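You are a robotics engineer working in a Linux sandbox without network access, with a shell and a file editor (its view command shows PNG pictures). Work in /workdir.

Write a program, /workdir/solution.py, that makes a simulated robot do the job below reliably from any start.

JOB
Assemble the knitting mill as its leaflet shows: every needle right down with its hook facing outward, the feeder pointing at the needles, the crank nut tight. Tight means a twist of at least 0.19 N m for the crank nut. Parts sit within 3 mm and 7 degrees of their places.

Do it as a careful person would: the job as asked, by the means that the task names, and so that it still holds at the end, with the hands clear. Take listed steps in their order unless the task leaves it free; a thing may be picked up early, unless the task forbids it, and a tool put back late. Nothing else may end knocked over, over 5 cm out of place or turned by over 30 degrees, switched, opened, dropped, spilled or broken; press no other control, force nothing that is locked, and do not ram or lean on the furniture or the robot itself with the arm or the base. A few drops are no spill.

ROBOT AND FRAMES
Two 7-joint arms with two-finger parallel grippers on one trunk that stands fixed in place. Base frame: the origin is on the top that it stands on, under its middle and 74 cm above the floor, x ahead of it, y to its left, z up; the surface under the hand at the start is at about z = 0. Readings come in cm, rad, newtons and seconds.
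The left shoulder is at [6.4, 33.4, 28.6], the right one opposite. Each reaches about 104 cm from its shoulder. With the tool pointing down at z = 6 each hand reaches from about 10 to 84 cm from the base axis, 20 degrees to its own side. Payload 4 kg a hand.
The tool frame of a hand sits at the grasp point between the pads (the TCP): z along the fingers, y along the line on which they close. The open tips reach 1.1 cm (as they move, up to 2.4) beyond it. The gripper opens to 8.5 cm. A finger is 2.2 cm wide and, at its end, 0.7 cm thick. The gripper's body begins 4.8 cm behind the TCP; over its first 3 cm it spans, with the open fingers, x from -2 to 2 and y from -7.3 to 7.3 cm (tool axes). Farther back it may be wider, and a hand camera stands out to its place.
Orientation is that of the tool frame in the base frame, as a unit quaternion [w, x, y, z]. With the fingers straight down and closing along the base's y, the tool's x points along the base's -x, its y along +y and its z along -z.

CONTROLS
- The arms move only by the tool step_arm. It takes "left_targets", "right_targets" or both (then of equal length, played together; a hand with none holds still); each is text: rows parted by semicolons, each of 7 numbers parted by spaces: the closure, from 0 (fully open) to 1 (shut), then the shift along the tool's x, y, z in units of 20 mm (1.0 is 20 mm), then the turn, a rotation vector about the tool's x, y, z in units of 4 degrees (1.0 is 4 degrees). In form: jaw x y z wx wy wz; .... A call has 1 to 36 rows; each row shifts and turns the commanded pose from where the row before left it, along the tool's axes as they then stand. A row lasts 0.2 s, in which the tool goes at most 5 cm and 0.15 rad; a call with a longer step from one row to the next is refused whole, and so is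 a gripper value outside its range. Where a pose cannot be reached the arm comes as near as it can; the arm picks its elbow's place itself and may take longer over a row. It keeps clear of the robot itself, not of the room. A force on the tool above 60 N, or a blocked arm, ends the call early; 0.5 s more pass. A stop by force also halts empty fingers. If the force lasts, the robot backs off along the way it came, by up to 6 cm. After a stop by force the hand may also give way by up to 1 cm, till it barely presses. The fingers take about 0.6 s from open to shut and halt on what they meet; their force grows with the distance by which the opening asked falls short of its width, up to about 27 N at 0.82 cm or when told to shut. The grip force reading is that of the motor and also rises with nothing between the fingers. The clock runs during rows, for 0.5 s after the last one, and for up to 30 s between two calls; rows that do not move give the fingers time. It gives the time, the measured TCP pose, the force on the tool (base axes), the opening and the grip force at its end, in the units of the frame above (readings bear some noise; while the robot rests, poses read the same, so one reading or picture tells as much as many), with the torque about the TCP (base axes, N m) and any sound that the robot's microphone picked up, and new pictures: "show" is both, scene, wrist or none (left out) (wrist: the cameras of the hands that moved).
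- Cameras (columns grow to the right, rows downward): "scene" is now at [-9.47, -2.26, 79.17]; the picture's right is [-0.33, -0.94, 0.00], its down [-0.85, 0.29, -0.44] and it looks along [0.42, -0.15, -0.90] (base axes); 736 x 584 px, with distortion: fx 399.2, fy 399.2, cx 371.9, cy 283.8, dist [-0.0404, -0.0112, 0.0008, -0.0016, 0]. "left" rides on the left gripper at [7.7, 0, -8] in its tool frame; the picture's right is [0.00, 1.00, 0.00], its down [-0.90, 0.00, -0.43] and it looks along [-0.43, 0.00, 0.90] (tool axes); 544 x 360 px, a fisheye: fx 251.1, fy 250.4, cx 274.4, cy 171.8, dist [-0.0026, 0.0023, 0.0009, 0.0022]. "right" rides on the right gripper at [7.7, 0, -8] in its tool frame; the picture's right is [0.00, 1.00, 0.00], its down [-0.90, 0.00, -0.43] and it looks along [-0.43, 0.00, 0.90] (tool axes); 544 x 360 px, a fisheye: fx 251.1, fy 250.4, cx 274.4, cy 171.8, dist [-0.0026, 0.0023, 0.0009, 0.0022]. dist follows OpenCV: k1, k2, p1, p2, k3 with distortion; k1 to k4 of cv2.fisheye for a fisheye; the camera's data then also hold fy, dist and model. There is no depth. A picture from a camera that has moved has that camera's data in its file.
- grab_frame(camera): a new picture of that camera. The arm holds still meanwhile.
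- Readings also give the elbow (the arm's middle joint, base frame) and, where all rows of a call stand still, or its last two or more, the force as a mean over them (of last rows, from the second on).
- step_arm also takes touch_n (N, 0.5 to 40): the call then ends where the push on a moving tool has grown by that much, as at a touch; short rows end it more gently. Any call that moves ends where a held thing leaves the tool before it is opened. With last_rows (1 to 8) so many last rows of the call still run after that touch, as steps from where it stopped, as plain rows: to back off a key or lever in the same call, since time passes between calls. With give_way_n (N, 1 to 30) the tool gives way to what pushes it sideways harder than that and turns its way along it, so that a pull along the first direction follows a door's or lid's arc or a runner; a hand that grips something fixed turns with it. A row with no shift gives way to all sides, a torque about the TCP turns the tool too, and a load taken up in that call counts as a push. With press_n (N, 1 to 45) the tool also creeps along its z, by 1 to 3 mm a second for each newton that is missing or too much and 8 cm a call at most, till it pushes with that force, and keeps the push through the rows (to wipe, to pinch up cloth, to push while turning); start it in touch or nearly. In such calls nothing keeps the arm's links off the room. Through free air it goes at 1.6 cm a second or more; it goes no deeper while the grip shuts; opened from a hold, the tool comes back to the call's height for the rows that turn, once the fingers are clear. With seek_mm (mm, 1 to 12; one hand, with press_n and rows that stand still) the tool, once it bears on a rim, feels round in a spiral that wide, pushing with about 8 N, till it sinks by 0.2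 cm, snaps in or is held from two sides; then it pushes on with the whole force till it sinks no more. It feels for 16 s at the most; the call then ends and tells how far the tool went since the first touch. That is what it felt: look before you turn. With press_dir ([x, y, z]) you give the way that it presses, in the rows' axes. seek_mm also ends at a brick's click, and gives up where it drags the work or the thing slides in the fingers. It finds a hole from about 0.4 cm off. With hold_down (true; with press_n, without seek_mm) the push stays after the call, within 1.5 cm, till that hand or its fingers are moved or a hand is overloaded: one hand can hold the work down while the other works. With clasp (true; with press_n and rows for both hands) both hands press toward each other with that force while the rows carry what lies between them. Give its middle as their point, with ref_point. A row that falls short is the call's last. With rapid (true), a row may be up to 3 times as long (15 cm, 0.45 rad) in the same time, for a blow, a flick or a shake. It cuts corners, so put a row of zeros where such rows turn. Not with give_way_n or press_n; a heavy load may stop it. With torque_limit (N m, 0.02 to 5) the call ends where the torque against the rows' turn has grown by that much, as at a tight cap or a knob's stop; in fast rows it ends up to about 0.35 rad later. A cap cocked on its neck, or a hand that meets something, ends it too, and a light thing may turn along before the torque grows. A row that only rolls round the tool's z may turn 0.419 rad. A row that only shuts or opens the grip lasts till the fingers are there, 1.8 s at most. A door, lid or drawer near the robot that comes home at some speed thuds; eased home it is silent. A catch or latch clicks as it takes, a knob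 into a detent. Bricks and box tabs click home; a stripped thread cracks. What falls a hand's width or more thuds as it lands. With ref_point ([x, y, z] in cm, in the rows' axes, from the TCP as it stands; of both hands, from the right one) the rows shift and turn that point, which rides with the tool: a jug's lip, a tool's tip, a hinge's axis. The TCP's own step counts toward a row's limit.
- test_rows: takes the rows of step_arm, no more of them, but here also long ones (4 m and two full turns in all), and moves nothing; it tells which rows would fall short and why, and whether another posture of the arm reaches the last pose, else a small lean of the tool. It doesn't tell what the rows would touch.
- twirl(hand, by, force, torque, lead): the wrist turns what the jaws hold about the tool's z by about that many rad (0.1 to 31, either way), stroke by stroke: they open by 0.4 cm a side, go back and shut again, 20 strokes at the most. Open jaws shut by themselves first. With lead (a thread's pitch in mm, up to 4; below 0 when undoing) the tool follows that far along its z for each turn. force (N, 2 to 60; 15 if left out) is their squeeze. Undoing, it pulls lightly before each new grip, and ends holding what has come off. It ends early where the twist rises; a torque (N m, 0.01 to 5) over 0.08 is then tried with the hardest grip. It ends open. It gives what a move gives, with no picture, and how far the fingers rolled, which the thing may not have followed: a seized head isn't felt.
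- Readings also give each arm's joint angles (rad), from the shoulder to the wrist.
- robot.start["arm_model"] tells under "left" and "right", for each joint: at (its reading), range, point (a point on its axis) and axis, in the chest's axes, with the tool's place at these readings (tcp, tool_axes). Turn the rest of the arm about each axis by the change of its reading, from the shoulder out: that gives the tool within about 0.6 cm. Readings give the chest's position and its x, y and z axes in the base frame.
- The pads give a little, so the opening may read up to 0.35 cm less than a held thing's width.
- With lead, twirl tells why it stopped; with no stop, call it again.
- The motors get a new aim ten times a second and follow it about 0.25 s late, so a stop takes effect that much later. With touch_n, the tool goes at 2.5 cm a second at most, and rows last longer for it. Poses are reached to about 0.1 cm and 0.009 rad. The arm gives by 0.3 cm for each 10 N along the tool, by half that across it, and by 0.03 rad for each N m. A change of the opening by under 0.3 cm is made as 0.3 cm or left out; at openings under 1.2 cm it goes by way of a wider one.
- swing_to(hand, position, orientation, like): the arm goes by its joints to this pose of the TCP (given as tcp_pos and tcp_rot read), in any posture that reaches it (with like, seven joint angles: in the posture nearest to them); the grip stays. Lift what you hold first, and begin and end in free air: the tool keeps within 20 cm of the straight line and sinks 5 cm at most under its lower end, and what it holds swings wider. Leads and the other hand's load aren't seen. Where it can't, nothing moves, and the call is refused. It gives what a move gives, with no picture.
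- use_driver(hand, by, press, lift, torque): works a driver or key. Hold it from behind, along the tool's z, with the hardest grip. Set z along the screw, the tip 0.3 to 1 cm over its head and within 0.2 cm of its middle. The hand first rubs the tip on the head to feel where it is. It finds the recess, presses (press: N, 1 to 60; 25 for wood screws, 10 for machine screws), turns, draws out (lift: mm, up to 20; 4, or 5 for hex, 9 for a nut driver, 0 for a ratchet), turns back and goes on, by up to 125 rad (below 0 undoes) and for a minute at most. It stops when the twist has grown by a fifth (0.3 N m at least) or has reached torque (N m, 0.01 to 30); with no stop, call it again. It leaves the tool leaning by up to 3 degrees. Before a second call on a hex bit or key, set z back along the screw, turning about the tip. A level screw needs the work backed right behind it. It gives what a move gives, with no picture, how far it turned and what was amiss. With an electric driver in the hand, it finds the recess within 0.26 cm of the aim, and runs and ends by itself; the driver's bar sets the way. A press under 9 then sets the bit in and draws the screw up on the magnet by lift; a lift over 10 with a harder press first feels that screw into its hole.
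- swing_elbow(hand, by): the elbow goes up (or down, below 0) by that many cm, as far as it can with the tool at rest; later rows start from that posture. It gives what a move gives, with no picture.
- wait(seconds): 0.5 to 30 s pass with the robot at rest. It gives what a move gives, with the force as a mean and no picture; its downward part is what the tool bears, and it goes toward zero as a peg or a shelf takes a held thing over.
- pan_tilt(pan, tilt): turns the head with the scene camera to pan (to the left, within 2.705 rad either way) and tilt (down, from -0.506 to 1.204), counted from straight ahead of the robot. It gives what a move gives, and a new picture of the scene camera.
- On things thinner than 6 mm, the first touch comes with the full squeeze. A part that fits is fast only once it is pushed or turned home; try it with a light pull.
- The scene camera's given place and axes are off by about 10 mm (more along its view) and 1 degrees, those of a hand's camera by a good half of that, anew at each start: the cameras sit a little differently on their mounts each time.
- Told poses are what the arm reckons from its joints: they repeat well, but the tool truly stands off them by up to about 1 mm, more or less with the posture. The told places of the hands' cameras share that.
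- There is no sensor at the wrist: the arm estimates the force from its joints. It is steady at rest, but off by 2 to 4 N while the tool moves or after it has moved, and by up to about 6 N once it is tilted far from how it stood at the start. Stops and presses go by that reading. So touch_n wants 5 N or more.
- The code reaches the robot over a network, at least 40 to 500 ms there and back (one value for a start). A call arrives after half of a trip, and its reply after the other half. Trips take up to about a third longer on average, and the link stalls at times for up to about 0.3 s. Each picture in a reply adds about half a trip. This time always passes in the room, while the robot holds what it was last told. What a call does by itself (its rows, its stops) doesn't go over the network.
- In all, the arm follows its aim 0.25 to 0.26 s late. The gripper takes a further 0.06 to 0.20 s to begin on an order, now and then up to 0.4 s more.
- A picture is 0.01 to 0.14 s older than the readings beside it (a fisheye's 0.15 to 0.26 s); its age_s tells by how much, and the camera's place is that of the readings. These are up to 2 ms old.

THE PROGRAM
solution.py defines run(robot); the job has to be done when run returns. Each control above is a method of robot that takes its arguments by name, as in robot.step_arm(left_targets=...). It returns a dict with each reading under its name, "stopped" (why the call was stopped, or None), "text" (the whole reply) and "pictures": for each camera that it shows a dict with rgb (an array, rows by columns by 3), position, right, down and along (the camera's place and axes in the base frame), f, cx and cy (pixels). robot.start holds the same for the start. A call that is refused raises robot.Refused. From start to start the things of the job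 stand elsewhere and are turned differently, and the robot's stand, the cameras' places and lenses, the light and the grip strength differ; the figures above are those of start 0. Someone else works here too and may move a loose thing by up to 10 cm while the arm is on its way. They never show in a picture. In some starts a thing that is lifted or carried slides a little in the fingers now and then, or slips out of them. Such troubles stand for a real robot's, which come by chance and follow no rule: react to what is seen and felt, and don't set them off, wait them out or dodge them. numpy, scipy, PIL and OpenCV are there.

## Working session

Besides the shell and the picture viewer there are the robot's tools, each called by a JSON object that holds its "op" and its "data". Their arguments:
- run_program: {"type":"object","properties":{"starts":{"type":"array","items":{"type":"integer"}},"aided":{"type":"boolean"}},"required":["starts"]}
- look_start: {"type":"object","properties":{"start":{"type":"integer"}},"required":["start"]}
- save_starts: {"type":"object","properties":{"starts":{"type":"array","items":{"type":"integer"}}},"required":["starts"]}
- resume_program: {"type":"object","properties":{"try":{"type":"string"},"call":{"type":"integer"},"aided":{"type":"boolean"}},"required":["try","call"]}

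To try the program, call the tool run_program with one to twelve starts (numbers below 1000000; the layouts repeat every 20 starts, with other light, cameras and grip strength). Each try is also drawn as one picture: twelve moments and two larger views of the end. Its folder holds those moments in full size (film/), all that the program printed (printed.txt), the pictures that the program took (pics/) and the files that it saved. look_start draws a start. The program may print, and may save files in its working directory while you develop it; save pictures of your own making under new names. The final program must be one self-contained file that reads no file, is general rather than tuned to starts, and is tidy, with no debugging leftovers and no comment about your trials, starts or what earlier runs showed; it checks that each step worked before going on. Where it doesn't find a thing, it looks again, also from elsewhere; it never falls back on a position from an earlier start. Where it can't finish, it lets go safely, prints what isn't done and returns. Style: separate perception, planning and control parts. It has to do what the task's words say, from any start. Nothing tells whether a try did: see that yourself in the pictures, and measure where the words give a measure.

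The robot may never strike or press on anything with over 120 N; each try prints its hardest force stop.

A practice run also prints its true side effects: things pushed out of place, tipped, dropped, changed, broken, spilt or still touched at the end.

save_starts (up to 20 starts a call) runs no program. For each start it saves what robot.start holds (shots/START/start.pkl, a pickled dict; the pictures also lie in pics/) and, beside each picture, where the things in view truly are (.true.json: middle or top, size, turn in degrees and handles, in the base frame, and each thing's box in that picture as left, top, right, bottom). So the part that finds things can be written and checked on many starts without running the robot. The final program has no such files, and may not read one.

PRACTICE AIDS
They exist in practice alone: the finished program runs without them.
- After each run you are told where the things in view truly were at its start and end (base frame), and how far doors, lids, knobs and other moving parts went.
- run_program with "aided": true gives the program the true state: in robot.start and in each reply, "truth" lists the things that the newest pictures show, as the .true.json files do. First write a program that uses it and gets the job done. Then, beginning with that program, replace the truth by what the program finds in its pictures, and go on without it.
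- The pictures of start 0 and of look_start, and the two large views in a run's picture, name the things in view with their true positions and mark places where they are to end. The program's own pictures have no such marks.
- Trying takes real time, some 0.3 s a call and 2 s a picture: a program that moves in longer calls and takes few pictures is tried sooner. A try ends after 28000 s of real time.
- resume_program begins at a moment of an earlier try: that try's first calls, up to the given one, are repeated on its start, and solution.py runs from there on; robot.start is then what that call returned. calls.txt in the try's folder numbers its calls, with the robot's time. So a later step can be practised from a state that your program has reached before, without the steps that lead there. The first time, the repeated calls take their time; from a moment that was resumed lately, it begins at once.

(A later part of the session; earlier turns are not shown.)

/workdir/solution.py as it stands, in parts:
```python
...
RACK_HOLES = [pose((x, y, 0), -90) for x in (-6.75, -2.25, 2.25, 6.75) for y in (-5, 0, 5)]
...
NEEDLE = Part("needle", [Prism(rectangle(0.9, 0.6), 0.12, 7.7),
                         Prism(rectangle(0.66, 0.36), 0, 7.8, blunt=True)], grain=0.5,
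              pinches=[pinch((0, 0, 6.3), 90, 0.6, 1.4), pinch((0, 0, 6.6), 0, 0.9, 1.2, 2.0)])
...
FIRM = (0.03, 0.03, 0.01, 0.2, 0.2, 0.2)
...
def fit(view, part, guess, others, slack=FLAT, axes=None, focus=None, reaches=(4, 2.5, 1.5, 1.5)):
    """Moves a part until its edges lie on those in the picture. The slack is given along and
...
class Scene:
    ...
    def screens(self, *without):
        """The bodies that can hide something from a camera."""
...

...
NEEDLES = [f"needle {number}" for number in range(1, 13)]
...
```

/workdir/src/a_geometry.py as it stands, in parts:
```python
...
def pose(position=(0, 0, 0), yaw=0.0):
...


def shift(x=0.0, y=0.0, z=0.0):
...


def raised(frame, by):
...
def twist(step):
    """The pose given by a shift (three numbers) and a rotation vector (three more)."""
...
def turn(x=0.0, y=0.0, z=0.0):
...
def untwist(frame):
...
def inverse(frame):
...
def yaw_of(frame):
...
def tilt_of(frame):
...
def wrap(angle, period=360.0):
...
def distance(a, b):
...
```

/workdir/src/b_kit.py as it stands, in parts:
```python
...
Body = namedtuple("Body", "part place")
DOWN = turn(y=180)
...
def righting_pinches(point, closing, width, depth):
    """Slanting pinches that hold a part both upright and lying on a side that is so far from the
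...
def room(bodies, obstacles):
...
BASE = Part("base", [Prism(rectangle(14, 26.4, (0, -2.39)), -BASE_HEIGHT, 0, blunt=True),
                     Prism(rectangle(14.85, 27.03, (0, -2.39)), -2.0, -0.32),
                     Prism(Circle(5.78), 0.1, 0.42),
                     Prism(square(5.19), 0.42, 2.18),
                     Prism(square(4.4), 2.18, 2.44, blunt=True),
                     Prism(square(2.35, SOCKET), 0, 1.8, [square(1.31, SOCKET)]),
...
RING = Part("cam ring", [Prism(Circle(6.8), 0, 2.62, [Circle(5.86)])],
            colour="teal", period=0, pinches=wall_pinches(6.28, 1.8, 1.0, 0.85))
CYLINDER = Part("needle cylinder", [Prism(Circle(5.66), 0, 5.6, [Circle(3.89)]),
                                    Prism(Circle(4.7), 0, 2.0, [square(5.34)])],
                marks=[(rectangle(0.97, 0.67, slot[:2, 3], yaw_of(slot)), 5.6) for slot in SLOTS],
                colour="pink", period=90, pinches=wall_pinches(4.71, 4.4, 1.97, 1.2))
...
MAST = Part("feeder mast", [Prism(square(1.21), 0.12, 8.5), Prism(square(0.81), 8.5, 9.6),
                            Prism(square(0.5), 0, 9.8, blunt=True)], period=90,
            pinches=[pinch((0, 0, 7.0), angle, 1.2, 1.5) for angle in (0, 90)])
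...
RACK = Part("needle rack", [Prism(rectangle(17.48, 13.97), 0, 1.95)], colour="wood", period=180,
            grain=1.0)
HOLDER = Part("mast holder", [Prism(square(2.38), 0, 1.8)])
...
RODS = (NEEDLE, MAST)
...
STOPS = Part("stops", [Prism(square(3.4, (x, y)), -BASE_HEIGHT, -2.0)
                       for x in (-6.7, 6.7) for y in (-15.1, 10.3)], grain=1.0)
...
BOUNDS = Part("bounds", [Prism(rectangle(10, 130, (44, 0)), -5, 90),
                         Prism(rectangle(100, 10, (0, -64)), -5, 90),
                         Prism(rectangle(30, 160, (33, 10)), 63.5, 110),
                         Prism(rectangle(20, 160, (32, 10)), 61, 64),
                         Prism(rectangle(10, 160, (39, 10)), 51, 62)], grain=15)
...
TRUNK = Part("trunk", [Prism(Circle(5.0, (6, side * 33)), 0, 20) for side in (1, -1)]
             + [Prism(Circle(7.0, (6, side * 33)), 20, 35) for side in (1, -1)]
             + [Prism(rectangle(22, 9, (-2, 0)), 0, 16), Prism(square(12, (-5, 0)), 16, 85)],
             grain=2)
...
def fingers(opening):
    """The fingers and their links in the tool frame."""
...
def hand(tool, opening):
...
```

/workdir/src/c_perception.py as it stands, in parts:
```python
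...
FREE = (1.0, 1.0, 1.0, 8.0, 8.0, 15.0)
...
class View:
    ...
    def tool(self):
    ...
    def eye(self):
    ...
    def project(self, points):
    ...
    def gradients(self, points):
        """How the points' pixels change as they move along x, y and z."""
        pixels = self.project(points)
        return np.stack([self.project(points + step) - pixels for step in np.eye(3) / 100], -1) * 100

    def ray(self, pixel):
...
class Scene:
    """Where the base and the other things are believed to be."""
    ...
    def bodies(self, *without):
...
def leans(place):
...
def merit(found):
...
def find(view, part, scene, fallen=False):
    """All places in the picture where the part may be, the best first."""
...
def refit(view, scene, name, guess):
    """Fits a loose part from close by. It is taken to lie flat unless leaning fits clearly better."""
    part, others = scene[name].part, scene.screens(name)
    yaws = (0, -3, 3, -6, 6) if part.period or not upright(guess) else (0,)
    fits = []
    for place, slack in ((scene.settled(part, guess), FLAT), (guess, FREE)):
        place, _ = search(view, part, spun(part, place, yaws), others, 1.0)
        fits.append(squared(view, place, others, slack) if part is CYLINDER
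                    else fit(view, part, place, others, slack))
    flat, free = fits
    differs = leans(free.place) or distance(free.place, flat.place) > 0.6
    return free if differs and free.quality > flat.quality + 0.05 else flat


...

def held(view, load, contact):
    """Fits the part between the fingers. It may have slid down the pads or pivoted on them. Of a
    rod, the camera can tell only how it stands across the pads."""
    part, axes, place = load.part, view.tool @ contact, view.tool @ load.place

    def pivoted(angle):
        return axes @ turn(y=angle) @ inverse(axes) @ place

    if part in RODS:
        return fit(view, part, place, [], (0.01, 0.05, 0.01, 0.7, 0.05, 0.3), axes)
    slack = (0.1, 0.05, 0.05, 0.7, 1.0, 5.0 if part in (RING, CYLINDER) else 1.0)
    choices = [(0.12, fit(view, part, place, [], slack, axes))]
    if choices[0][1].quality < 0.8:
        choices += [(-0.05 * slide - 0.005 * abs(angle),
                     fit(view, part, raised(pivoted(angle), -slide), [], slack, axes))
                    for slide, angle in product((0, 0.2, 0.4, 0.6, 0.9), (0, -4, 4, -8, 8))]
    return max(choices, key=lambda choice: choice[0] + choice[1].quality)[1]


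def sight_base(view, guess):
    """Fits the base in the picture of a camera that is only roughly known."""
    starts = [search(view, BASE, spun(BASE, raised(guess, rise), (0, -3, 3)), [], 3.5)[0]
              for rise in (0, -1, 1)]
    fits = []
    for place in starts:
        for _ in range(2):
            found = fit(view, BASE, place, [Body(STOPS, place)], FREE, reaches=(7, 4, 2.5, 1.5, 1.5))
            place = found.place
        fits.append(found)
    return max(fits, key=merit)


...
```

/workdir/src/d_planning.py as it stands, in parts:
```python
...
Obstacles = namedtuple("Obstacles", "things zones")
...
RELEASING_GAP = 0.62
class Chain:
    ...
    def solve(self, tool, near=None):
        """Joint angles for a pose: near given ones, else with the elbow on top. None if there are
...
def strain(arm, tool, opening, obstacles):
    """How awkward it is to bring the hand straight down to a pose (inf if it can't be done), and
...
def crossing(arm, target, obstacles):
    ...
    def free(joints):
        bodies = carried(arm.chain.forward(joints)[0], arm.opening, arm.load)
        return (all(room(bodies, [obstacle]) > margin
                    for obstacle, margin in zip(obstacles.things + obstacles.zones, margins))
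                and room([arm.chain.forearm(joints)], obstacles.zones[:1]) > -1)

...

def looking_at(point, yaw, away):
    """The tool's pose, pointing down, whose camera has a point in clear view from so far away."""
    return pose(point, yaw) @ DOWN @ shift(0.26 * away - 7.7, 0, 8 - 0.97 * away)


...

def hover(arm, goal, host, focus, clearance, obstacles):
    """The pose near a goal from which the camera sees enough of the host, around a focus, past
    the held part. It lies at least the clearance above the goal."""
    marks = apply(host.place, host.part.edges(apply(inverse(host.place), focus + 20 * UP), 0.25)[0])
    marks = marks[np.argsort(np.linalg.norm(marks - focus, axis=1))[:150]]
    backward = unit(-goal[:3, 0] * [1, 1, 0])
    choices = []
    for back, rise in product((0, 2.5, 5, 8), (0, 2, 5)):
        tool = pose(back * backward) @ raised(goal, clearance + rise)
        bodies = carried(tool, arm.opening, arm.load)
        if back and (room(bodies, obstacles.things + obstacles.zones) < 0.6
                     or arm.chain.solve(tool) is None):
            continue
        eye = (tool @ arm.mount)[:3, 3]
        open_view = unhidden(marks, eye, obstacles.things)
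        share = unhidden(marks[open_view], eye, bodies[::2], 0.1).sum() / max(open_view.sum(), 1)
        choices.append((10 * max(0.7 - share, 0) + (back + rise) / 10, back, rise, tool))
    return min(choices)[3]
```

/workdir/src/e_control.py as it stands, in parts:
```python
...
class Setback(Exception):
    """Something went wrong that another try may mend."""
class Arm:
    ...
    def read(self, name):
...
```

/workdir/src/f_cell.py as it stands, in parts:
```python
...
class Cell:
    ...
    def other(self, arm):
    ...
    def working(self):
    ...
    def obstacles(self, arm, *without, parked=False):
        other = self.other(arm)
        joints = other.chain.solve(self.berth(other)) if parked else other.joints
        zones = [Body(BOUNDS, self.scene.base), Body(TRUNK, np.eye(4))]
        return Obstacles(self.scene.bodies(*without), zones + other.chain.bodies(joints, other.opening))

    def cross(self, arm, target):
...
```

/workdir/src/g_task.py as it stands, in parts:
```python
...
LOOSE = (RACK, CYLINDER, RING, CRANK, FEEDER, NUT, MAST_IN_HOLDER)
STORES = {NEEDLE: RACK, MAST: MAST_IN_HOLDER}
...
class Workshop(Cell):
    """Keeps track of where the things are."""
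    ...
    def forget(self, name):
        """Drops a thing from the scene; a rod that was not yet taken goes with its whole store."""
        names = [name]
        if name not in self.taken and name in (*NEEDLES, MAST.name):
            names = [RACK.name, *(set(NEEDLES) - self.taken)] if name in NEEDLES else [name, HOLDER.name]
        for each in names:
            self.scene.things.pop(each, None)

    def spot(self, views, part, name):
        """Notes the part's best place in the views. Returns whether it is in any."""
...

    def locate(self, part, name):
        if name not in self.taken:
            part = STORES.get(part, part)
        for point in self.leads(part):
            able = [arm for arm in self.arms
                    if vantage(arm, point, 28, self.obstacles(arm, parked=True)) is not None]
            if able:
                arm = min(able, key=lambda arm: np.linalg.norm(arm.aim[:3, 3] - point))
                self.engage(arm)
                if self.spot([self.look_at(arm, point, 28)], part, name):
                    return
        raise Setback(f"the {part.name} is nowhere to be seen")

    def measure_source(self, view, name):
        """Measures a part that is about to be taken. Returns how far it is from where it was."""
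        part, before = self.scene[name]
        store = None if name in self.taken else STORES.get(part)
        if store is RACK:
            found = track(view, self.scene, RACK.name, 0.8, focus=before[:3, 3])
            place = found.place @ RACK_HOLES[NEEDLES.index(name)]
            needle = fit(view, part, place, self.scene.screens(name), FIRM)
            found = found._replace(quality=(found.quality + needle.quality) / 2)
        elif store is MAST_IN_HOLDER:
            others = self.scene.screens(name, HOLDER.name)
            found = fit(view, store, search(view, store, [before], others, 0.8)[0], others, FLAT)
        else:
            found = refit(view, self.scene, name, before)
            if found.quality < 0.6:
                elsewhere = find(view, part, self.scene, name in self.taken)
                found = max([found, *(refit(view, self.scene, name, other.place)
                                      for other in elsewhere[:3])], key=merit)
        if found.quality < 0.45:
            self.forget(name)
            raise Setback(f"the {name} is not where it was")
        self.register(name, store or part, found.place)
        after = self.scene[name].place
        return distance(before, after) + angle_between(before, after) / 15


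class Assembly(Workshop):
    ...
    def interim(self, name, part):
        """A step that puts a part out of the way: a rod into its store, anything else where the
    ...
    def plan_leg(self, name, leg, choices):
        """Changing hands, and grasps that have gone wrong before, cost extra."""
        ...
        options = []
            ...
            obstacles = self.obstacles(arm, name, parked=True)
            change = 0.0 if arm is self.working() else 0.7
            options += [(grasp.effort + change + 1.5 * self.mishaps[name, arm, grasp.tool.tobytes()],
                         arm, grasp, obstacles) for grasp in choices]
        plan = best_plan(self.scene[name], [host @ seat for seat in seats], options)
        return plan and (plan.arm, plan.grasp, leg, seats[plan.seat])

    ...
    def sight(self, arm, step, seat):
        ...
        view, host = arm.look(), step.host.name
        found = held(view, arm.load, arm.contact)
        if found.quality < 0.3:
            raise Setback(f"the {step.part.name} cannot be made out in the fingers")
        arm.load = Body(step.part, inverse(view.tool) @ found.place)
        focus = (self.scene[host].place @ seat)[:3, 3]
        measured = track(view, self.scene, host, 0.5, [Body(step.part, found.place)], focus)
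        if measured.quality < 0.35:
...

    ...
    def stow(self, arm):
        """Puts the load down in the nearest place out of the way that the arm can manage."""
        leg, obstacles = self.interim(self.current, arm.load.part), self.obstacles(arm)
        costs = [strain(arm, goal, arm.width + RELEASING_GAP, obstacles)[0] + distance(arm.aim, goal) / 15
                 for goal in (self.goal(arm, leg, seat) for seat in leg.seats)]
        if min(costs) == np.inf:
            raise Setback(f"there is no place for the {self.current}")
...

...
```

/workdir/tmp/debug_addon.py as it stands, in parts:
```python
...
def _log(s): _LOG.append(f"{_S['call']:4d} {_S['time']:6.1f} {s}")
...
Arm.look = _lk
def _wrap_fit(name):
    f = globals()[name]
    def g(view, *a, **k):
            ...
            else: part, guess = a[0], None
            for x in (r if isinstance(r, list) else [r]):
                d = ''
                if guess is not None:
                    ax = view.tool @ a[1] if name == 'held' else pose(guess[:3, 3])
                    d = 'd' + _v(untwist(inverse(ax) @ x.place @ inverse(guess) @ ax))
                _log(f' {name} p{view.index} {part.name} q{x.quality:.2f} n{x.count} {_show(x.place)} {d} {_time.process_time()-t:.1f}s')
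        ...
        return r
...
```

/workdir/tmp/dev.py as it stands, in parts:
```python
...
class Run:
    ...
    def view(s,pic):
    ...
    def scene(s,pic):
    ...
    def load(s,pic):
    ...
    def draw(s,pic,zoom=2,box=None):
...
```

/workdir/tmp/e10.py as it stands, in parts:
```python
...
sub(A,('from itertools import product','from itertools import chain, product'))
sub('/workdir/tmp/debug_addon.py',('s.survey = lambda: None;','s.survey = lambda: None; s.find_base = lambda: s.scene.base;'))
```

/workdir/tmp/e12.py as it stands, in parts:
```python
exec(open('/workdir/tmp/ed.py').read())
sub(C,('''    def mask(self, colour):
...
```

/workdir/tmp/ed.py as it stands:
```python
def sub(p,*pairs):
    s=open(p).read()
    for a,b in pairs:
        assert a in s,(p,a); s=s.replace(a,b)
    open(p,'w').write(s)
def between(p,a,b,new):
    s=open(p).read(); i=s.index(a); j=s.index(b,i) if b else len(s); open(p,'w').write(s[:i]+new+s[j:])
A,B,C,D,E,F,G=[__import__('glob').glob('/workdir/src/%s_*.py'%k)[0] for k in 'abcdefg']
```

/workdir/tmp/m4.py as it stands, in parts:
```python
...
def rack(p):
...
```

View /workdir/start0/pics/000_scene.png

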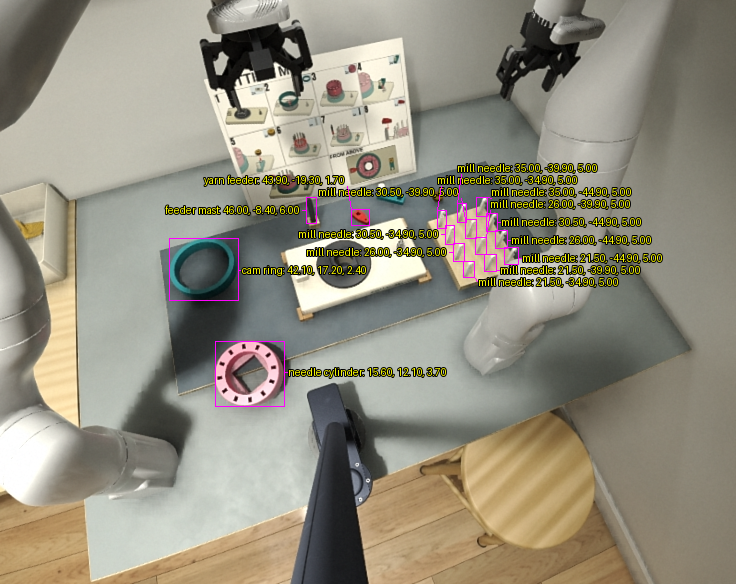

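```bash
cd /workdir && cat > tmp/t34.py <<'E'
from dev import *
for name in ['022_start160','022_start161','022_start164','022_start166','022_start168','022_start169','022_start171']:
    r=Run(name); pics=sorted(r.views)[:8]
    ck=r.ck[min(r.ck)]
    sc=Scene(); sc.base=ck['base']
    gains={r.views[p]['side']:r.views[p]['gains'] for p in pics}
    mounts={s:a['mount'] for s,a in zip(('left','right'),ck['arms'])}
    views=[]
    for p in pics:
        v=r.view(p); s=r.views[p]['side']; v.gains=gains[s]; v.camera=v.tool@mounts[s]; views.append(v)
    w=Workshop.__new__(Workshop); w.scene=sc; w.taken=set(); out=[]
    for part in LOOSE:
        t=time.process_time(); ok=w.spot(views,part,part.name); dt=time.process_time()-t
        if ok:
            was=ck['things'][part.name][1]; now=sc[part.name].place
            out.append('%s %.2f/%.0f %.1fs'%(part.name[-5:],distance(was,now),wrap(yaw_of(was)-yaw_of(now),part.period or 1e-3),dt))
        else: out.append(part.name+' MISSING')
    print(name[-3:],' | '.join(out))
E
cd tmp && python t34.py
```

```text
160  rack 0.00/0 2.6s | inder 0.00/0 2.7s |  ring 0.00/0 1.6s | crank 0.00/0 1.5s | eeder 0.00/0 1.1s | k nut 0.00/0 0.3s | older 0.00/0 11.8s
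161  rack 0.00/0 6.0s | inder 0.00/0 1.2s |  ring 0.00/0 1.1s | crank 0.00/0 1.6s | eeder 0.00/0 0.9s | k nut 0.00/0 0.5s | older 0.00/0 8.3s
164  rack 0.00/0 4.2s | inder 0.00/0 1.4s |  ring 0.00/0 2.1s | crank 0.00/0 2.1s | eeder 0.00/0 0.9s | k nut 0.00/0 0.7s | older 0.00/0 10.7s
166  rack 0.00/0 7.6s | inder 0.00/0 1.6s |  ring 0.00/0 1.9s | crank 0.00/0 2.3s | eeder 0.00/0 1.1s | k nut 0.00/0 0.6s | older 0.00/0 13.1s
168  rack 0.00/0 3.3s | inder 0.00/0 1.5s |  ring 0.00/0 2.4s | crank 0.00/0 2.1s | eeder 0.00/0 1.1s | k nut 0.00/0 0.6s | older 0.00/0 14.6s
169  rack 0.00/0 6.9s | inder 0.00/0 3.2s |  ring 0.00/0 1.8s | crank 0.00/0 1.4s | eeder 0.00/0 0.8s | k nut 0.00/0 0.4s | older 0.00/0 11.3s
171  rack 0.00/0 4.6s | inder 0.00/0 2.9s |  ring 0.00/0 1.8s | crank 0.00/0 1.6s | eeder 0.00/0 1.0s | k nut 0.00/0 0.4s | older 0.00/0 11.8s
```

```bash
cd /workdir && cat > tmp/t35.py <<'E'
from dev import *
r=Run('022_start160'); ps=sorted(r.views)
ims=[r.view(p).picture['rgb'][...,::-1] for p in (ps[3],ps[7],ps[60],ps[-12])]
cv2.imwrite('/workdir/tmp/v035.png',np.vstack([np.hstack(ims[:2]),np.hstack(ims[2:])]))
E
cd tmp && python t35.py
```

```text
(no output)
```

View /workdir/tmp/v035.png

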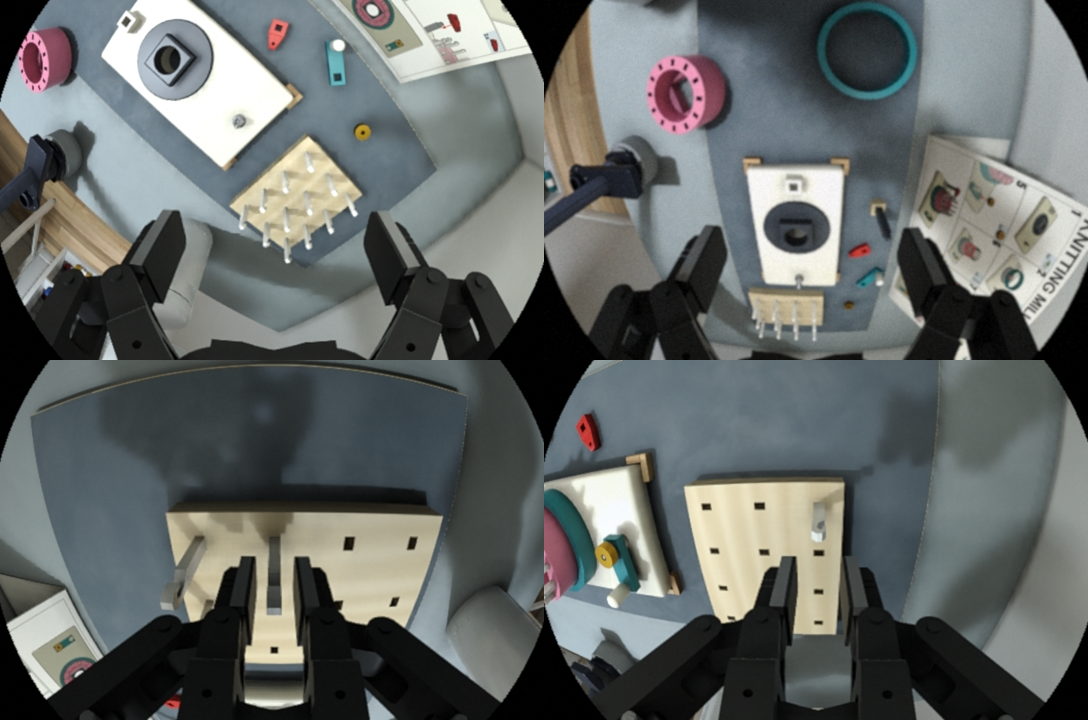

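```bash
cd /workdir && cat > tmp/t36.py <<'E'
from dev import *
pres=[];absn=[];seat_p=[];seat_a=[]
for name in ['022_start160','022_start161','022_start166','022_start168','022_start169','022_start171','022_start164']:
    r=Run(name)
    for i,f in enumerate(r.fits):
        if f['kind']=='fit' and f['part']=='needle' and r.fits[i-1]['kind']=='track' and r.fits[i-1]['part']=='needle rack':
            pres.append(f['q'])
            if len(pres)%3: continue
            v=r.view(f['pic']); sc=r.scene(f['pic']); rack=r.fits[i-1]['place']
            for n,h in zip(NEEDLES,RACK_HOLES):
                p=rack@h
                if (n not in sc.things or distance(sc.things[n].place,p)>2) and distance(p,f['place'])<5.5:
                    x=fit(v,NEEDLE,p,sc.screens(),FIRM)
                    if x.count>20: absn.append(x.quality)
print('present',len(pres),np.percentile(pres,[0,1,5,25,50]))
print('absent',len(absn),np.percentile(absn,[50,75,90,99,100]))
E
cd tmp && python t36.py; cd ..; grep CHECKPOINT runs/022_start168/log.txt | awk '{printf "%s:%s ",$1,$6}'; echo; awk 'length>100' solution.py | wc -l; cat src/*.py | awk 'length>100' | wc -l
```

```text
present 160 [0.47 0.56 0.67 0.76 0.82]
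absent 62 [0.21 0.3  0.4  0.78 0.8 ]
23:0 43:1 64:2 83:3 117:4 132:5 148:6 164:7 180:8 196:9 212:10 229:11 245:12 261:13 278:14 299:15 316:16 333:17 
39
16
```

```bash
cd /workdir && awk 'length>100 {print FILENAME":"FNR": "$0}' src/*.py; grep -h " fit p.* needle q\| fit p.* feeder mast q" runs/022*/log.txt | wc -l; grep -c "SETBACK" runs/022*/log.txt; python -m pyflakes solution.py 2>&1 | head -3
```

```text
src/b_kit.py:117:              tumbles=[turn(x=90), turn(x=-90)], righting=righting_pinches((2.04, 0, 0), 0, 6.39, 1.06))
src/c_perception.py:71:         return np.stack([self.project(points + step) - pixels for step in np.eye(3) / 100], -1) * 100
src/c_perception.py:137:         return np.dstack([(a * b).sum(2) for a, b in ((across, across), (across, down), (down, down))])
src/c_perception.py:395:     """Fits a loose part from close by. It is taken to lie flat unless leaning fits clearly better."""
src/c_perception.py:442:             found = fit(view, BASE, place, [Body(STOPS, place)], FREE, reaches=(7, 4, 2.5, 1.5, 1.5))
src/d_planning.py:114:             more, after = strain(arm, seats[index] @ grasp.tool, grasp.width + RELEASING_GAP, obstacles)
src/d_planning.py:177:         if joints is not None and room(hand(tool, arm.opening), obstacles.things + obstacles.zones) > 2:
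src/d_planning.py:188:         if joints is not None and room(hand(tool, arm.opening), obstacles.things + obstacles.zones) > 2:
src/e_control.py:78:                 self.aim = start @ twist(change * (gone @ change[:3]) / (change[:3] @ change[:3] + 1e-9))
src/e_control.py:89:         """Goes straight through free air. A miss shows that the aim was not what it was taken for."""
src/e_control.py:144:         """Shuts the fingers on a part. The load and the pads' contact are kept in the tool frame."""
src/f_cell.py:26:         return Obstacles(self.scene.bodies(*without), zones + other.chain.bodies(joints, other.opening))
src/g_task.py:107:             names = [RACK.name, *(set(NEEDLES) - self.taken)] if name in NEEDLES else [name, HOLDER.name]
src/g_task.py:113:         found = max((each for view in views for each in find(view, part, self.scene, name in self.taken)),
src/g_task.py:224:             options += [(grasp.effort + change + 1.5 * self.mishaps[name, arm, grasp.tool.tobytes()],
src/g_task.py:367:         costs = [strain(arm, goal, arm.width + RELEASING_GAP, obstacles)[0] + distance(arm.aim, goal) / 15
245
runs/022_start160/log.txt:1
runs/022_start161/log.txt:3
runs/022_start164/log.txt:5
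runs/022_start166/log.txt:1
runs/022_start167/log.txt:8
runs/022_start168/log.txt:0
runs/022_start169/log.txt:1
runs/022_start171/log.txt:0
python3.13: No module named pyflakes
```

```bash
cd /workdir && cat > tmp/t37.py <<'E'
from dev import *
import collections
Q=collections.defaultdict(list)
for name in ['022_start160','022_start161','022_start166','022_start168','022_start169','022_start171','022_start164']:
    r=Run(name)
    for i,f in enumerate(r.fits):
        if f['kind']=='view': continue
        k=f['kind']
        if k=='fit' and r.fits[i-1]['kind']=='view' and f['part']!='MIH':
            m=f['place'][:3,3]-f['guess'][:3,3]; Q['seated '+f['part']].append([f['q'],np.linalg.norm(m[:2]),m[2]])
        elif k in('held','track','refit','sight_base') or f['part']=='MIH' and k=='fit': Q[k+' '+f['part']].append([f['q'],0,0])
for k,v in sorted(Q.items()):
    v=np.array(v); print(k,len(v),'q',np.sort(v[:,0])[:3],'med %.2f'%np.median(v[:,0]),*(['miss',np.sort(v[:,1])[-2:],np.sort(v[:,2])[-2:]] if 'seated' in k else []))
E
cd tmp && python t37.py
```

```text
fit MIH 12 q [0.68 0.81 0.83] med 0.84
held cam ring 7 q [0.36 0.51 0.85] med 0.94
held crank 7 q [0.78 0.79 0.84] med 0.86
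held crank nut 7 q [0.79 0.8  0.85] med 0.86
held feeder mast 6 q [0.38 0.41 0.5 ] med 0.58
held needle 82 q [0.33 0.53 0.62] med 0.83
held needle cylinder 7 q [0.77 0.8  0.81] med 0.81
held yarn feeder 6 q [0.78 0.85 0.87] med 0.89
refit cam ring 18 q [0.25 0.7  0.71] med 0.85
refit crank 15 q [0.4  0.56 0.67] med 0.80
refit crank nut 18 q [0.71 0.72 0.73] med 0.82
refit needle cylinder 14 q [0.7  0.73 0.73] med 0.80
refit yarn feeder 12 q [0.81 0.81 0.82] med 0.90
seated cam ring 7 q [0.9  0.91 0.93] med 0.94 miss [0.11 0.19] [0.04 0.05]
seated crank 7 q [0.69 0.72 0.74] med 0.75 miss [0.05 0.06] [0.14 0.2 ]
seated crank nut 7 q [0.73 0.8  0.8 ] med 0.89 miss [0.12 0.13] [0.24 0.46]
seated feeder mast 6 q [0.73 0.74 0.75] med 0.76 miss [0.04 0.04] [0.07 0.11]
seated needle 79 q [0.61 0.69 0.71] med 0.89 miss [0.07 0.09] [0.16 0.17]
seated needle cylinder 7 q [0.87 0.87 0.88] med 0.89 miss [0.07 0.08] [0.   0.01]
seated yarn feeder 6 q [0.69 0.83 0.93] med 0.95 miss [0.11 0.13] [0.18 0.21]
sight_base base 42 q [0.9  0.9  0.91] med 0.94
track base 27 q [0.54 0.58 0.59] med 0.77
track crank 7 q [0.54 0.62 0.62] med 0.66
track feeder mast 6 q [0.68 0.76 0.79] med 0.80
track needle cylinder 82 q [0.68 0.73 0.75] med 0.87
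track needle rack 160 q [0.48 0.56 0.57] med 0.97
```

```bash
cd /workdir && grep -E " held p[0-9]+ .* q0\.[0-5]" runs/022*/log.txt | sed -E 's/runs.022_start//; s/.log.txt//' | cut -c1-150; grep -E " (refit|track) p[0-9]+ .* q0\.[0-4]" runs/022*/log.txt | sed -E 's/runs.022_start//; s/.log.txt//' | cut -c1-150
```

```text
161: 353 1067.1  held p82 feeder mast q0.38 n63 (27.19 12.81 5.82 y-0.3 t0.3) d[0.00 0.00 1.60 -0.01 0.00 -0.00] 0.0s
164:  38  116.3  held p12 cam ring q0.36 n350 (26.87 3.78 6.05 y-59.1 t3.2) d[0.00 0.05 -0.00 -0.17 -3.30 -0.59] 0.5s
164: 242  688.1  held p56 needle q0.53 n15 (31.63 3.62 11.75 y1.2 t1.4) d[0.00 0.01 0.00 -0.17 -1.40 -0.00] 0.0s
166: 345  964.0  held p85 feeder mast q0.41 n54 (31.84 17.66 7.39 y0.3 t0.5) d[0.00 -0.01 0.00 -0.02 -0.30 0.00] 0.0s
168: 328  884.2  held p77 feeder mast q0.50 n56 (32.00 17.80 5.96 y0.1 t0.4) d[0.00 -0.01 1.45 -0.09 0.01 -0.00] 0.0s
169:  38  106.3  held p12 cam ring q0.51 n332 (32.08 -11.32 6.01 y-59.5 t2.5) d[-0.00 -0.05 -0.01 -0.77 -2.36 -0.81] 0.4s
171: 188  570.3  held p44 needle q0.33 n9 (36.77 -11.50 13.20 y-0.3 t0.1) d[0.48 -0.00 -1.32 -0.00 0.00 0.00] 0.0s
161:  29   97.5  refit p11 cam ring q0.25 n396 (38.42 35.64 1.10 y1.0 t0.0) d[0.40 0.92 0.02 0.01 0.00 1.29] 0.1s
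168:  70  159.7  refit p19 crank q0.40 n92 (44.49 -3.92 1.10 y12.2 t0.0) d[0.03 -0.45 0.30 0.00 -0.00 2.80] 0.1s
169: 164  839.8  track p35 needle rack q0.48 n187 (28.19 -39.79 1.10 y1.0 t0.0) d[-0.06 0.03 0.00 -0.00 -0.00 0.15] 0.0s
```

```bash
cd /workdir && cat > tmp/t38.py <<'E'
from dev import *
ims=[Run(n).draw(p,1) for n,p in (('022_start164',12),('022_start169',12),('022_start168',19),('022_start169',35))]
cv2.imwrite('/workdir/tmp/v036.png',np.vstack([np.hstack(ims[:2]),np.hstack(ims[2:])]))
E
cd tmp && python t38.py; cd ..; W=130 ./lg 022_start164 30 46 all; W=130 ./lg 022_start168 64 76
```

```text
30 . step_ l  [33.26 19.71 4.49] F[-0 2 0] op0.9  
31 . step_ l  [33.26 19.66 8.47] F[-0 1 -3] op0.9  
32 . step_ l  [31.63 15.87 9.52] F[-1 2 -3] op0.9  
33 . step_ l  [31.57 15.88 10.48] F[-1 0 -4] op0.9  
34 . step_ l  [28.63 11.13 11.46] F[-0 1 -2] op0.9  
35 . step_ l  [28.64 11.19 12.47] F[-2 1 -2] op0.9  
36 . swing l  [20.60 4.01 12.50] F[0 0 -2] op0.9  
37 . step_ l {'touch_n': 8} [20.63 3.97 9.43] F[0 1 -3] op0.9  
38 held p12 cam ring q0.36 n350 (26.87 3.78 6.05 y-59.1 t3.2) d[0 .05 0 -.17 -3.30 -.59]
38 track p12 base q0.77 n377 (26.93 3.66 4.30 y0.1 t0.0) d[-.03 .03 0 0 0 -.11]
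39 . step_ l  [20.66 4.14 8.57] F[-1 2 -3] op0.9  
40 . step_ l {'press_n': 10} [20.60 3.95 7.82] F[-6 2 8] op0.9  
41 . step_ l  [20.59 3.97 7.82] F[-2 4 -2] op1.52  
42 . step_ l  [20.73 4.13 13.40] F[-1 1 -1] op1.52  
43 fit p13 cam ring q0.99 n219 (27.00 3.73 4.24 y-59.9 t0.3) d[.07 .07 -.06 .27 -.09 -.02]
43 == CHECKPOINT step 1 cyl
43 plan cyl left w1.97 lean20 at [22.2 33.4 7.0] cam[.8 -.5] to base [0 0] seat0 1.6s
44 . swing l  [22.15 33.40 12.97] F[0 0 -2] op1.52  
45 . step_ l  [22.18 33.37 12.97] F[0 1 -2] op3.2  
46 refit p14 cyl q0.81 n510 (19.35 29.50 1.11 y-1.3 t0.0) d[.06 -.11 .01 0 -.01 .07]
64 fit p17 cyl q0.88 n437 (31.93 8.62 4.87 y-90.1 t0.2) d[-.02 .01 -.03 -.13 -.17 -.22]
64 == CHECKPOINT step 2 crank
64 plan crank left w2.18 lean0 at [46.6 -3.9 3.8] cam[.2 -1.0] to base [0 -13] seat180
67 refit p18 crank q0.80 n146 (46.66 -3.61 1.10 y-79.9 t0.0) d[.06 .06 0 0 0 -.23]
70 refit p19 crank q0.56 n220 (46.63 -3.61 1.11 y-79.8 t0.0) d[-.03 0 .01 0 0 .18]
70 find p19 crank q0.45 n85 (44.46 -3.48 .80 y9.4 t0.0)  3.1s
70 refit p19 crank q0.40 n92 (44.49 -3.92 1.10 y12.2 t0.0) d[.03 -.45 .30 0 0 2.80]
```

View /workdir/tmp/v036.png

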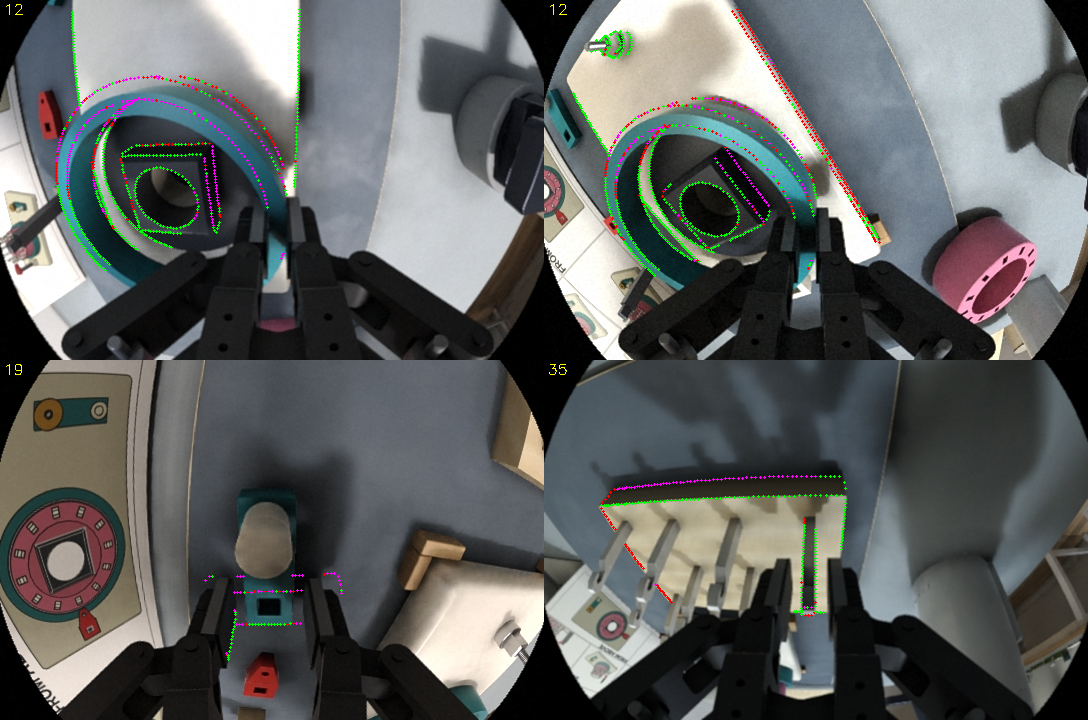

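```bash
cd /workdir && cat > tmp/t39.py <<'E'
from dev import *
rng=np.random.default_rng(0)
for name in sorted(glob.glob('/workdir/runs/02[12]_*')+glob.glob('/workdir/runs/019_*')):
    name=name.split('/')[-1]
    try: r=Run(name)
    except Exception as e: continue
    for f in r.fits:
        if f['kind']=='held' and f['part'] not in ('needle','feeder mast') and f['q']<0.77:
            v=r.view(f['pic']); load,contact=r.load(f['pic']); axes=v.tool@contact; place=v.tool@load.place
            best=None
            for k in range(150):
                s=rng.normal(size=6)*[.4,.03,.4,1,6,2]
                x=fit(v,load.part,axes@twist(s)@inverse(axes)@place,[],(.5,.1,.5,2,8,5),axes,reaches=(6,4,2.5,1.5,1.5))
                if best is None or merit(x)>merit(best): best=x
            print(name[-7:],f['pic'],f['part'],'q%.2f -> %.2f'%(f['q'],best.quality),untwist(inverse(axes)@best.place@inverse(place)@axes),'lean %.0f'%(180-tilt_of(v.tool)))
E
cd tmp && python t39.py
```

```text
tart140 20 crank q0.76 -> 0.84 [-0.17 -0.02  0.15 -0.08 -0.2  -0.01] lean 0
tart140 26 crank nut q0.77 -> 0.90 [-0.16  0.03  0.16  2.04 -2.61 -2.67] lean 0
tart143 84 yarn feeder q0.70 -> 0.82 [ 0.03 -0.02 -0.06  0.92  0.98  0.89] lean 0
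tart145 11 cam ring q0.42 -> 0.96 [-0.26  0.02 -0.03 -0.18 -0.01 -1.29] lean 0
tart145 19 crank q0.70 -> 0.85 [ 0.09 -0.01 -0.18  1.05 -1.58 -0.03] lean 0
tart152 23 crank nut q0.76 -> 0.96 [-0.11  0.06  0.12 -0.4  -3.95  3.16] lean 0
tart123 12 cam ring q0.45 -> 0.98 [-0.36 -0.03 -0.02 -0.06 -0.03  2.25] lean 0
tart123 27 crank nut q0.77 -> 0.88 [-0.13  0.03  0.13  0.31 -2.41 -0.79] lean 0
tart145 12 cam ring q0.49 -> 0.97 [ 0.33  0.   -0.02 -0.07 -0.04 -6.21] lean 0
tart145 22 crank q0.72 -> 0.80 [ 0.07  0.02 -0.12  0.07  0.14  0.29] lean 0
tart164 12 cam ring q0.36 -> 0.94 [-0.42  0.04 -0.02 -0.23 -0.12 -1.84] lean 0
tart169 12 cam ring q0.51 -> 0.97 [ 0.    0.02 -0.02 -0.38 -0.02 -3.68] lean 0
```

```bash
cd /workdir && cat > tmp/e13.py <<'E'
exec(open('/workdir/tmp/ed.py').read())
between(C,'def held(view','def sight_base','''def held(view, load, contact):
    """Fits the part between the fingers. It may have slid down or along the pads, or pivoted on
    them. Of a rod, the camera can tell only how it stands across the pads."""
    part, axes, place = load.part, view.tool @ contact, view.tool @ load.place
    if part in RODS:
        found = fit(view, part, place, [], (0.01, 0.05, 0.01, 0.7, 0.05, 0.3), axes)
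        return found.place if merit(found) > 0.25 else place

    def scored(along, down, angle):
        slack = (0.1, 0.05, 0.05, 0.7, 1.0, 5.0 if part in (RING, CYLINDER) else 1.0)
        guess = raised(axes @ shift(x=along) @ turn(y=angle) @ inverse(axes) @ place, -down)
        found = fit(view, part, guess, [], slack, axes)
        return found.quality - 0.05 * np.hypot(along, down) - 0.005 * abs(angle), found.place

    quality, unmoved = scored(0, 0, 0)
    if quality >= 0.8:
        return unmoved
    slips = product((0, -0.3, 0.3, -0.6, 0.6), (0, 0.2, 0.4, 0.6, 0.9), (0, -4, 4, -8, 8))
    choices = [(quality + 0.12, unmoved), *(scored(*slip) for slip in slips)]
    quality, place = max(choices, key=lambda choice: choice[0])
    return place if quality > 0.4 else None


''')
sub(C,('''    """Fits the part between the fingers. It may have slid down or along the pads, or pivoted on
    them. Of a rod, the camera can tell only how it stands across the pads."""''',
'''    """The place of the part between the fingers, or None. It may have slid down or along the pads,
    or pivoted on them. Of a rod, the camera can tell only how it stands across the pads."""'''),
('''        pixels = self.project(points)
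        return np.stack([self.project(points + step) - pixels for step in np.eye(3) / 100], -1) * 100
''','''        moved = np.stack([self.project(points + step) for step in np.eye(3) / 100], -1)
        return (moved - self.project(points)[..., None]) * 100
'''),
('''        return np.dstack([(a * b).sum(2) for a, b in ((across, across), (across, down), (down, down))])
''','''        return np.dstack([term.sum(2) for term in (across * across, across * down, down * down)])
'''),
('''"""Fits a loose part from close by. It is taken to lie flat unless leaning fits clearly better."""''',
 '''"""Fits a loose part from close by. It is taken to lie flat unless it clearly leans."""'''),
('''    fits = []
    for place in starts:
        for _ in range(2):
            found = fit(view, BASE, place, [Body(STOPS, place)], FREE, reaches=(7, 4, 2.5, 1.5, 1.5))
''','''    fits, reaches = [], (7, 4, 2.5, 1.5, 1.5)
    for place in starts:
        for _ in range(2):
            found = fit(view, BASE, place, [Body(STOPS, place)], FREE, reaches=reaches)
'''))
sub(B,('''             tumbles=[turn(x=90), turn(x=-90)], righting=righting_pinches((2.04, 0, 0), 0, 6.39, 1.06))''',
'''             tumbles=[turn(x=90), turn(x=-90)],
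             righting=righting_pinches((2.04, 0, 0), 0, 6.39, 1.06))'''))
sub(D,('''            more, after = strain(arm, seats[index] @ grasp.tool, grasp.width + RELEASING_GAP, obstacles)
''','''            tool = seats[index] @ grasp.tool
            more, after = strain(arm, tool, grasp.width + RELEASING_GAP, obstacles)
'''))
between(D,'def looking_at','def hover','''def stations(arm, point, away, yaws, obstacles):
    """By yaw, the poses from which the hand, pointing down, has a point in clear view from so far
    away, each with its joint angles."""
    found = {}
    for yaw in yaws:
        tool = pose(point, yaw) @ DOWN @ shift(0.26 * away - 7.7, 0, 8 - 0.97 * away)
        joints = arm.chain.solve(tool)
        if joints is not None and room(hand(tool, arm.opening), chain(*obstacles)) > 2:
            found[yaw] = tool, joints
    return found


def vantage(arm, point, away, obstacles):
    """A pose from which the arm can look at a point, with the least turn of its joints."""
    choices = stations(arm, point, away, range(0, 360, 45), obstacles).values()
    return min(choices, key=lambda choice: np.abs(choice[1] - arm.joints).max(), default=[None])[0]


def circuit(arm, point, away, obstacles):
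    """Three poses, a quarter turn apart, from which the arm can look at a point."""
    places, choices = stations(arm, point, away, range(0, 360, 30), obstacles), []
    for first, way in product(places, (90, -90)):
        yaws = [(first + index * way) % 360 for index in range(3)]
        if all(yaw in places for yaw in yaws):
            path = [arm.joints] + [places[yaw][1] for yaw in yaws]
            choices.append((np.abs(np.diff(path, axis=0)).max(1).sum(), yaws))
    return [places[yaw][0] for yaw in min(choices)[1]] if choices else []


''')
sub(D,('''        if back and (room(bodies, obstacles.things + obstacles.zones) < 0.6
                     or arm.chain.solve(tool) is None):''','''        if back and (room(bodies, chain(*obstacles)) < 0.6 or arm.chain.solve(tool) is None):'''),
('''zip(obstacles.things + obstacles.zones, margins))''','''zip(chain(*obstacles), margins))'''))
sub(E,('''                self.aim = start @ twist(change * (gone @ change[:3]) / (change[:3] @ change[:3] + 1e-9))
''','''                share = gone @ change[:3] / (change[:3] @ change[:3] + 1e-9)
                self.aim = start @ twist(change * share)
'''),
('''"""Goes straight through free air. A miss shows that the aim was not what it was taken for."""''','''"""Goes straight through free air. A miss corrects the aim that is kept."""'''),
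('''"""Shuts the fingers on a part. The load and the pads' contact are kept in the tool frame."""''','''"""Shuts the fingers on a part. Load and contact are kept in the tool frame."""'''))
sub(F,('''        zones = [Body(BOUNDS, self.scene.base), Body(TRUNK, np.eye(4))]
        return Obstacles(self.scene.bodies(*without), zones + other.chain.bodies(joints, other.opening))
''','''        zones = [Body(BOUNDS, self.scene.base), Body(TRUNK, np.eye(4)),
                 *other.chain.bodies(joints, other.opening)]
        return Obstacles(self.scene.bodies(*without), zones)
'''))
sub(G,('''        names = [name]
        if name not in self.taken and name in (*NEEDLES, MAST.name):
            names = [RACK.name, *(set(NEEDLES) - self.taken)] if name in NEEDLES else [name, HOLDER.name]
        for each in names:
''','''        names = [name]
        if name in NEEDLES and name not in self.taken:
            names = [RACK.name, *(set(NEEDLES) - self.taken)]
        elif name == MAST.name and name not in self.taken:
            names.append(HOLDER.name)
        for each in names:
'''),
('''        found = max((each for view in views for each in find(view, part, self.scene, name in self.taken)),
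                    key=merit, default=None)
''','''        finds = [find(view, part, self.scene, name in self.taken) for view in views]
        found = max(chain(*finds), key=merit, default=None)
'''),
('''    def locate(self, part, name):
        if name not in self.taken:
            part = STORES.get(part, part)
''','''    def locate(self, part, name):
        """Searches for a part. A rod can only be taken standing, so it is sought in its store."""
        if part in RODS:
            self.taken.discard(name)
            self.forget(name)
            part = STORES[part]
'''),
('''        store = None if name in self.taken else STORES.get(part)
''','''        store = STORES.get(part)
'''),
('''            change = 0.0 if arm is self.working() else 0.7
            options += [(grasp.effort + change + 1.5 * self.mishaps[name, arm, grasp.tool.tobytes()],
                         arm, grasp, obstacles) for grasp in choices]
''','''            change = 0.0 if arm is self.working() else 0.7
            for grasp in choices:
                mishaps = self.mishaps[name, arm, grasp.tool.tobytes()]
                options.append((grasp.effort + change + 1.5 * mishaps, arm, grasp, obstacles))
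'''),
('''        found = held(view, arm.load, arm.contact)
        if found.quality < 0.3:
            raise Setback(f"the {step.part.name} cannot be made out in the fingers")
        arm.load = Body(step.part, inverse(view.tool) @ found.place)
''','''        place = held(view, arm.load, arm.contact)
        if place is None:
            raise Setback(f"the {step.part.name} cannot be made out in the fingers")
        arm.load = Body(step.part, inverse(view.tool) @ place)
'''),
('''[Body(step.part, found.place)], focus)''','''[Body(step.part, place)], focus)'''),
('''        costs = [strain(arm, goal, arm.width + RELEASING_GAP, obstacles)[0] + distance(arm.aim, goal) / 15
                 for goal in (self.goal(arm, leg, seat) for seat in leg.seats)]
''','''        goals, opening = [self.goal(arm, leg, seat) for seat in leg.seats], arm.width + RELEASING_GAP
        costs = [strain(arm, goal, opening, obstacles)[0] + distance(arm.aim, goal) / 15
                 for goal in goals]
'''))
sub(G,('''        leg, obstacles = self.interim(self.current, arm.load.part), self.obstacles(arm)
        goals, opening = [self.goal(arm, leg, seat) for seat in leg.seats], arm.width + RELEASING_GAP
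''','''        leg, obstacles = self.interim(self.current, arm.load.part), self.obstacles(arm)
        opening = arm.width + RELEASING_GAP
        goals = [self.goal(arm, leg, seat) for seat in leg.seats]
'''))
sub('/workdir/tmp/debug_addon.py',('''            for x in (r if isinstance(r, list) else [r]):
''','''            for x in (r if isinstance(r, list) else [r]):
                if name == 'held':
                    if x is None: _log(' held NONE'); continue
                    q = _fit(view, part, x, [], (0.001,) * 6, reaches=(1.5,)); x = q._replace(place=x)
'''),('def _wrap_fit(name):','_fit = fit\ndef _wrap_fit(name):'))
E
python tmp/e13.py && awk 'length>100 {print FILENAME":"FNR": "$0}' src/*.py; cat > tmp/t40.py <<'E'
from dev import *
for name in sorted(glob.glob('/workdir/runs/02[12]_*')+glob.glob('/workdir/runs/019_*')):
    name=name.split('/')[-1]; r=Run(name)
    for f in r.fits:
        if f['kind']=='held' and f['part'] not in ('needle','feeder mast'):
            v=r.view(f['pic']); load,contact=r.load(f['pic']); axes=v.tool@contact; place=v.tool@load.place
            t=time.process_time(); p=held(v,load,contact); t=time.process_time()-t
            q=fit(v,load.part,p,[],(0.001,)*6,reaches=(1.5,)).quality
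            if f['q']<.77 or distance(p,f['place'])>.05:
                print(name[-7:],f['pic'],f['part'],'q%.2f -> %.2f'%(f['q'],q),untwist(inverse(axes)@p@inverse(place)@axes),'moved %.2f'%distance(p,f['place']),'%.1fs'%t)
E
cd tmp && python t40.py
```

```text
tart140 20 crank q0.76 -> 0.75 [-0.04  0.03 -0.02 -0.1  -0.06  0.  ] moved 0.00 1.2s
tart140 26 crank nut q0.77 -> 0.77 [-0.04  0.04  0.02  0.03 -0.71 -0.01] moved 0.00 0.8s
tart143 84 yarn feeder q0.70 -> 0.70 [-0.01  0.   -0.   -0.03  0.23  0.12] moved 0.00 0.9s
tart145 11 cam ring q0.42 -> 0.96 [-0.3   0.02 -0.02 -0.14 -0.   -0.94] moved 0.23 1.8s
tart145 19 crank q0.70 -> 0.70 [-0.01  0.02 -0.02  0.03 -1.13 -0.06] moved 0.00 1.0s
tart152 23 crank nut q0.76 -> 0.76 [-0.01  0.05 -0.    0.08 -1.25  0.  ] moved 0.00 0.7s
tart123 12 cam ring q0.45 -> 0.96 [-0.3  -0.03 -0.02 -0.05 -0.02  2.7 ] moved 0.36 1.8s
tart123 27 crank nut q0.77 -> 0.77 [-0.04  0.03  0.02  0.   -0.36 -0.01] moved 0.00 0.8s
tart145 12 cam ring q0.49 -> 0.97 [-0.29  0.04 -0.02 -0.05 -0.03 -0.55] moved 0.19 2.0s
tart145 22 crank q0.72 -> 0.71 [ 0.04  0.02 -0.08 -0.14  0.08  0.35] moved 0.00 1.3s
tart164 12 cam ring q0.36 -> 0.93 [-0.59  0.04 -0.01 -0.2  -0.12 -0.33] moved 0.46 1.8s
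tart169 12 cam ring q0.51 -> 0.96 [-0.3   0.03 -0.01 -0.33  0.   -0.97] moved 0.25 1.7s
```

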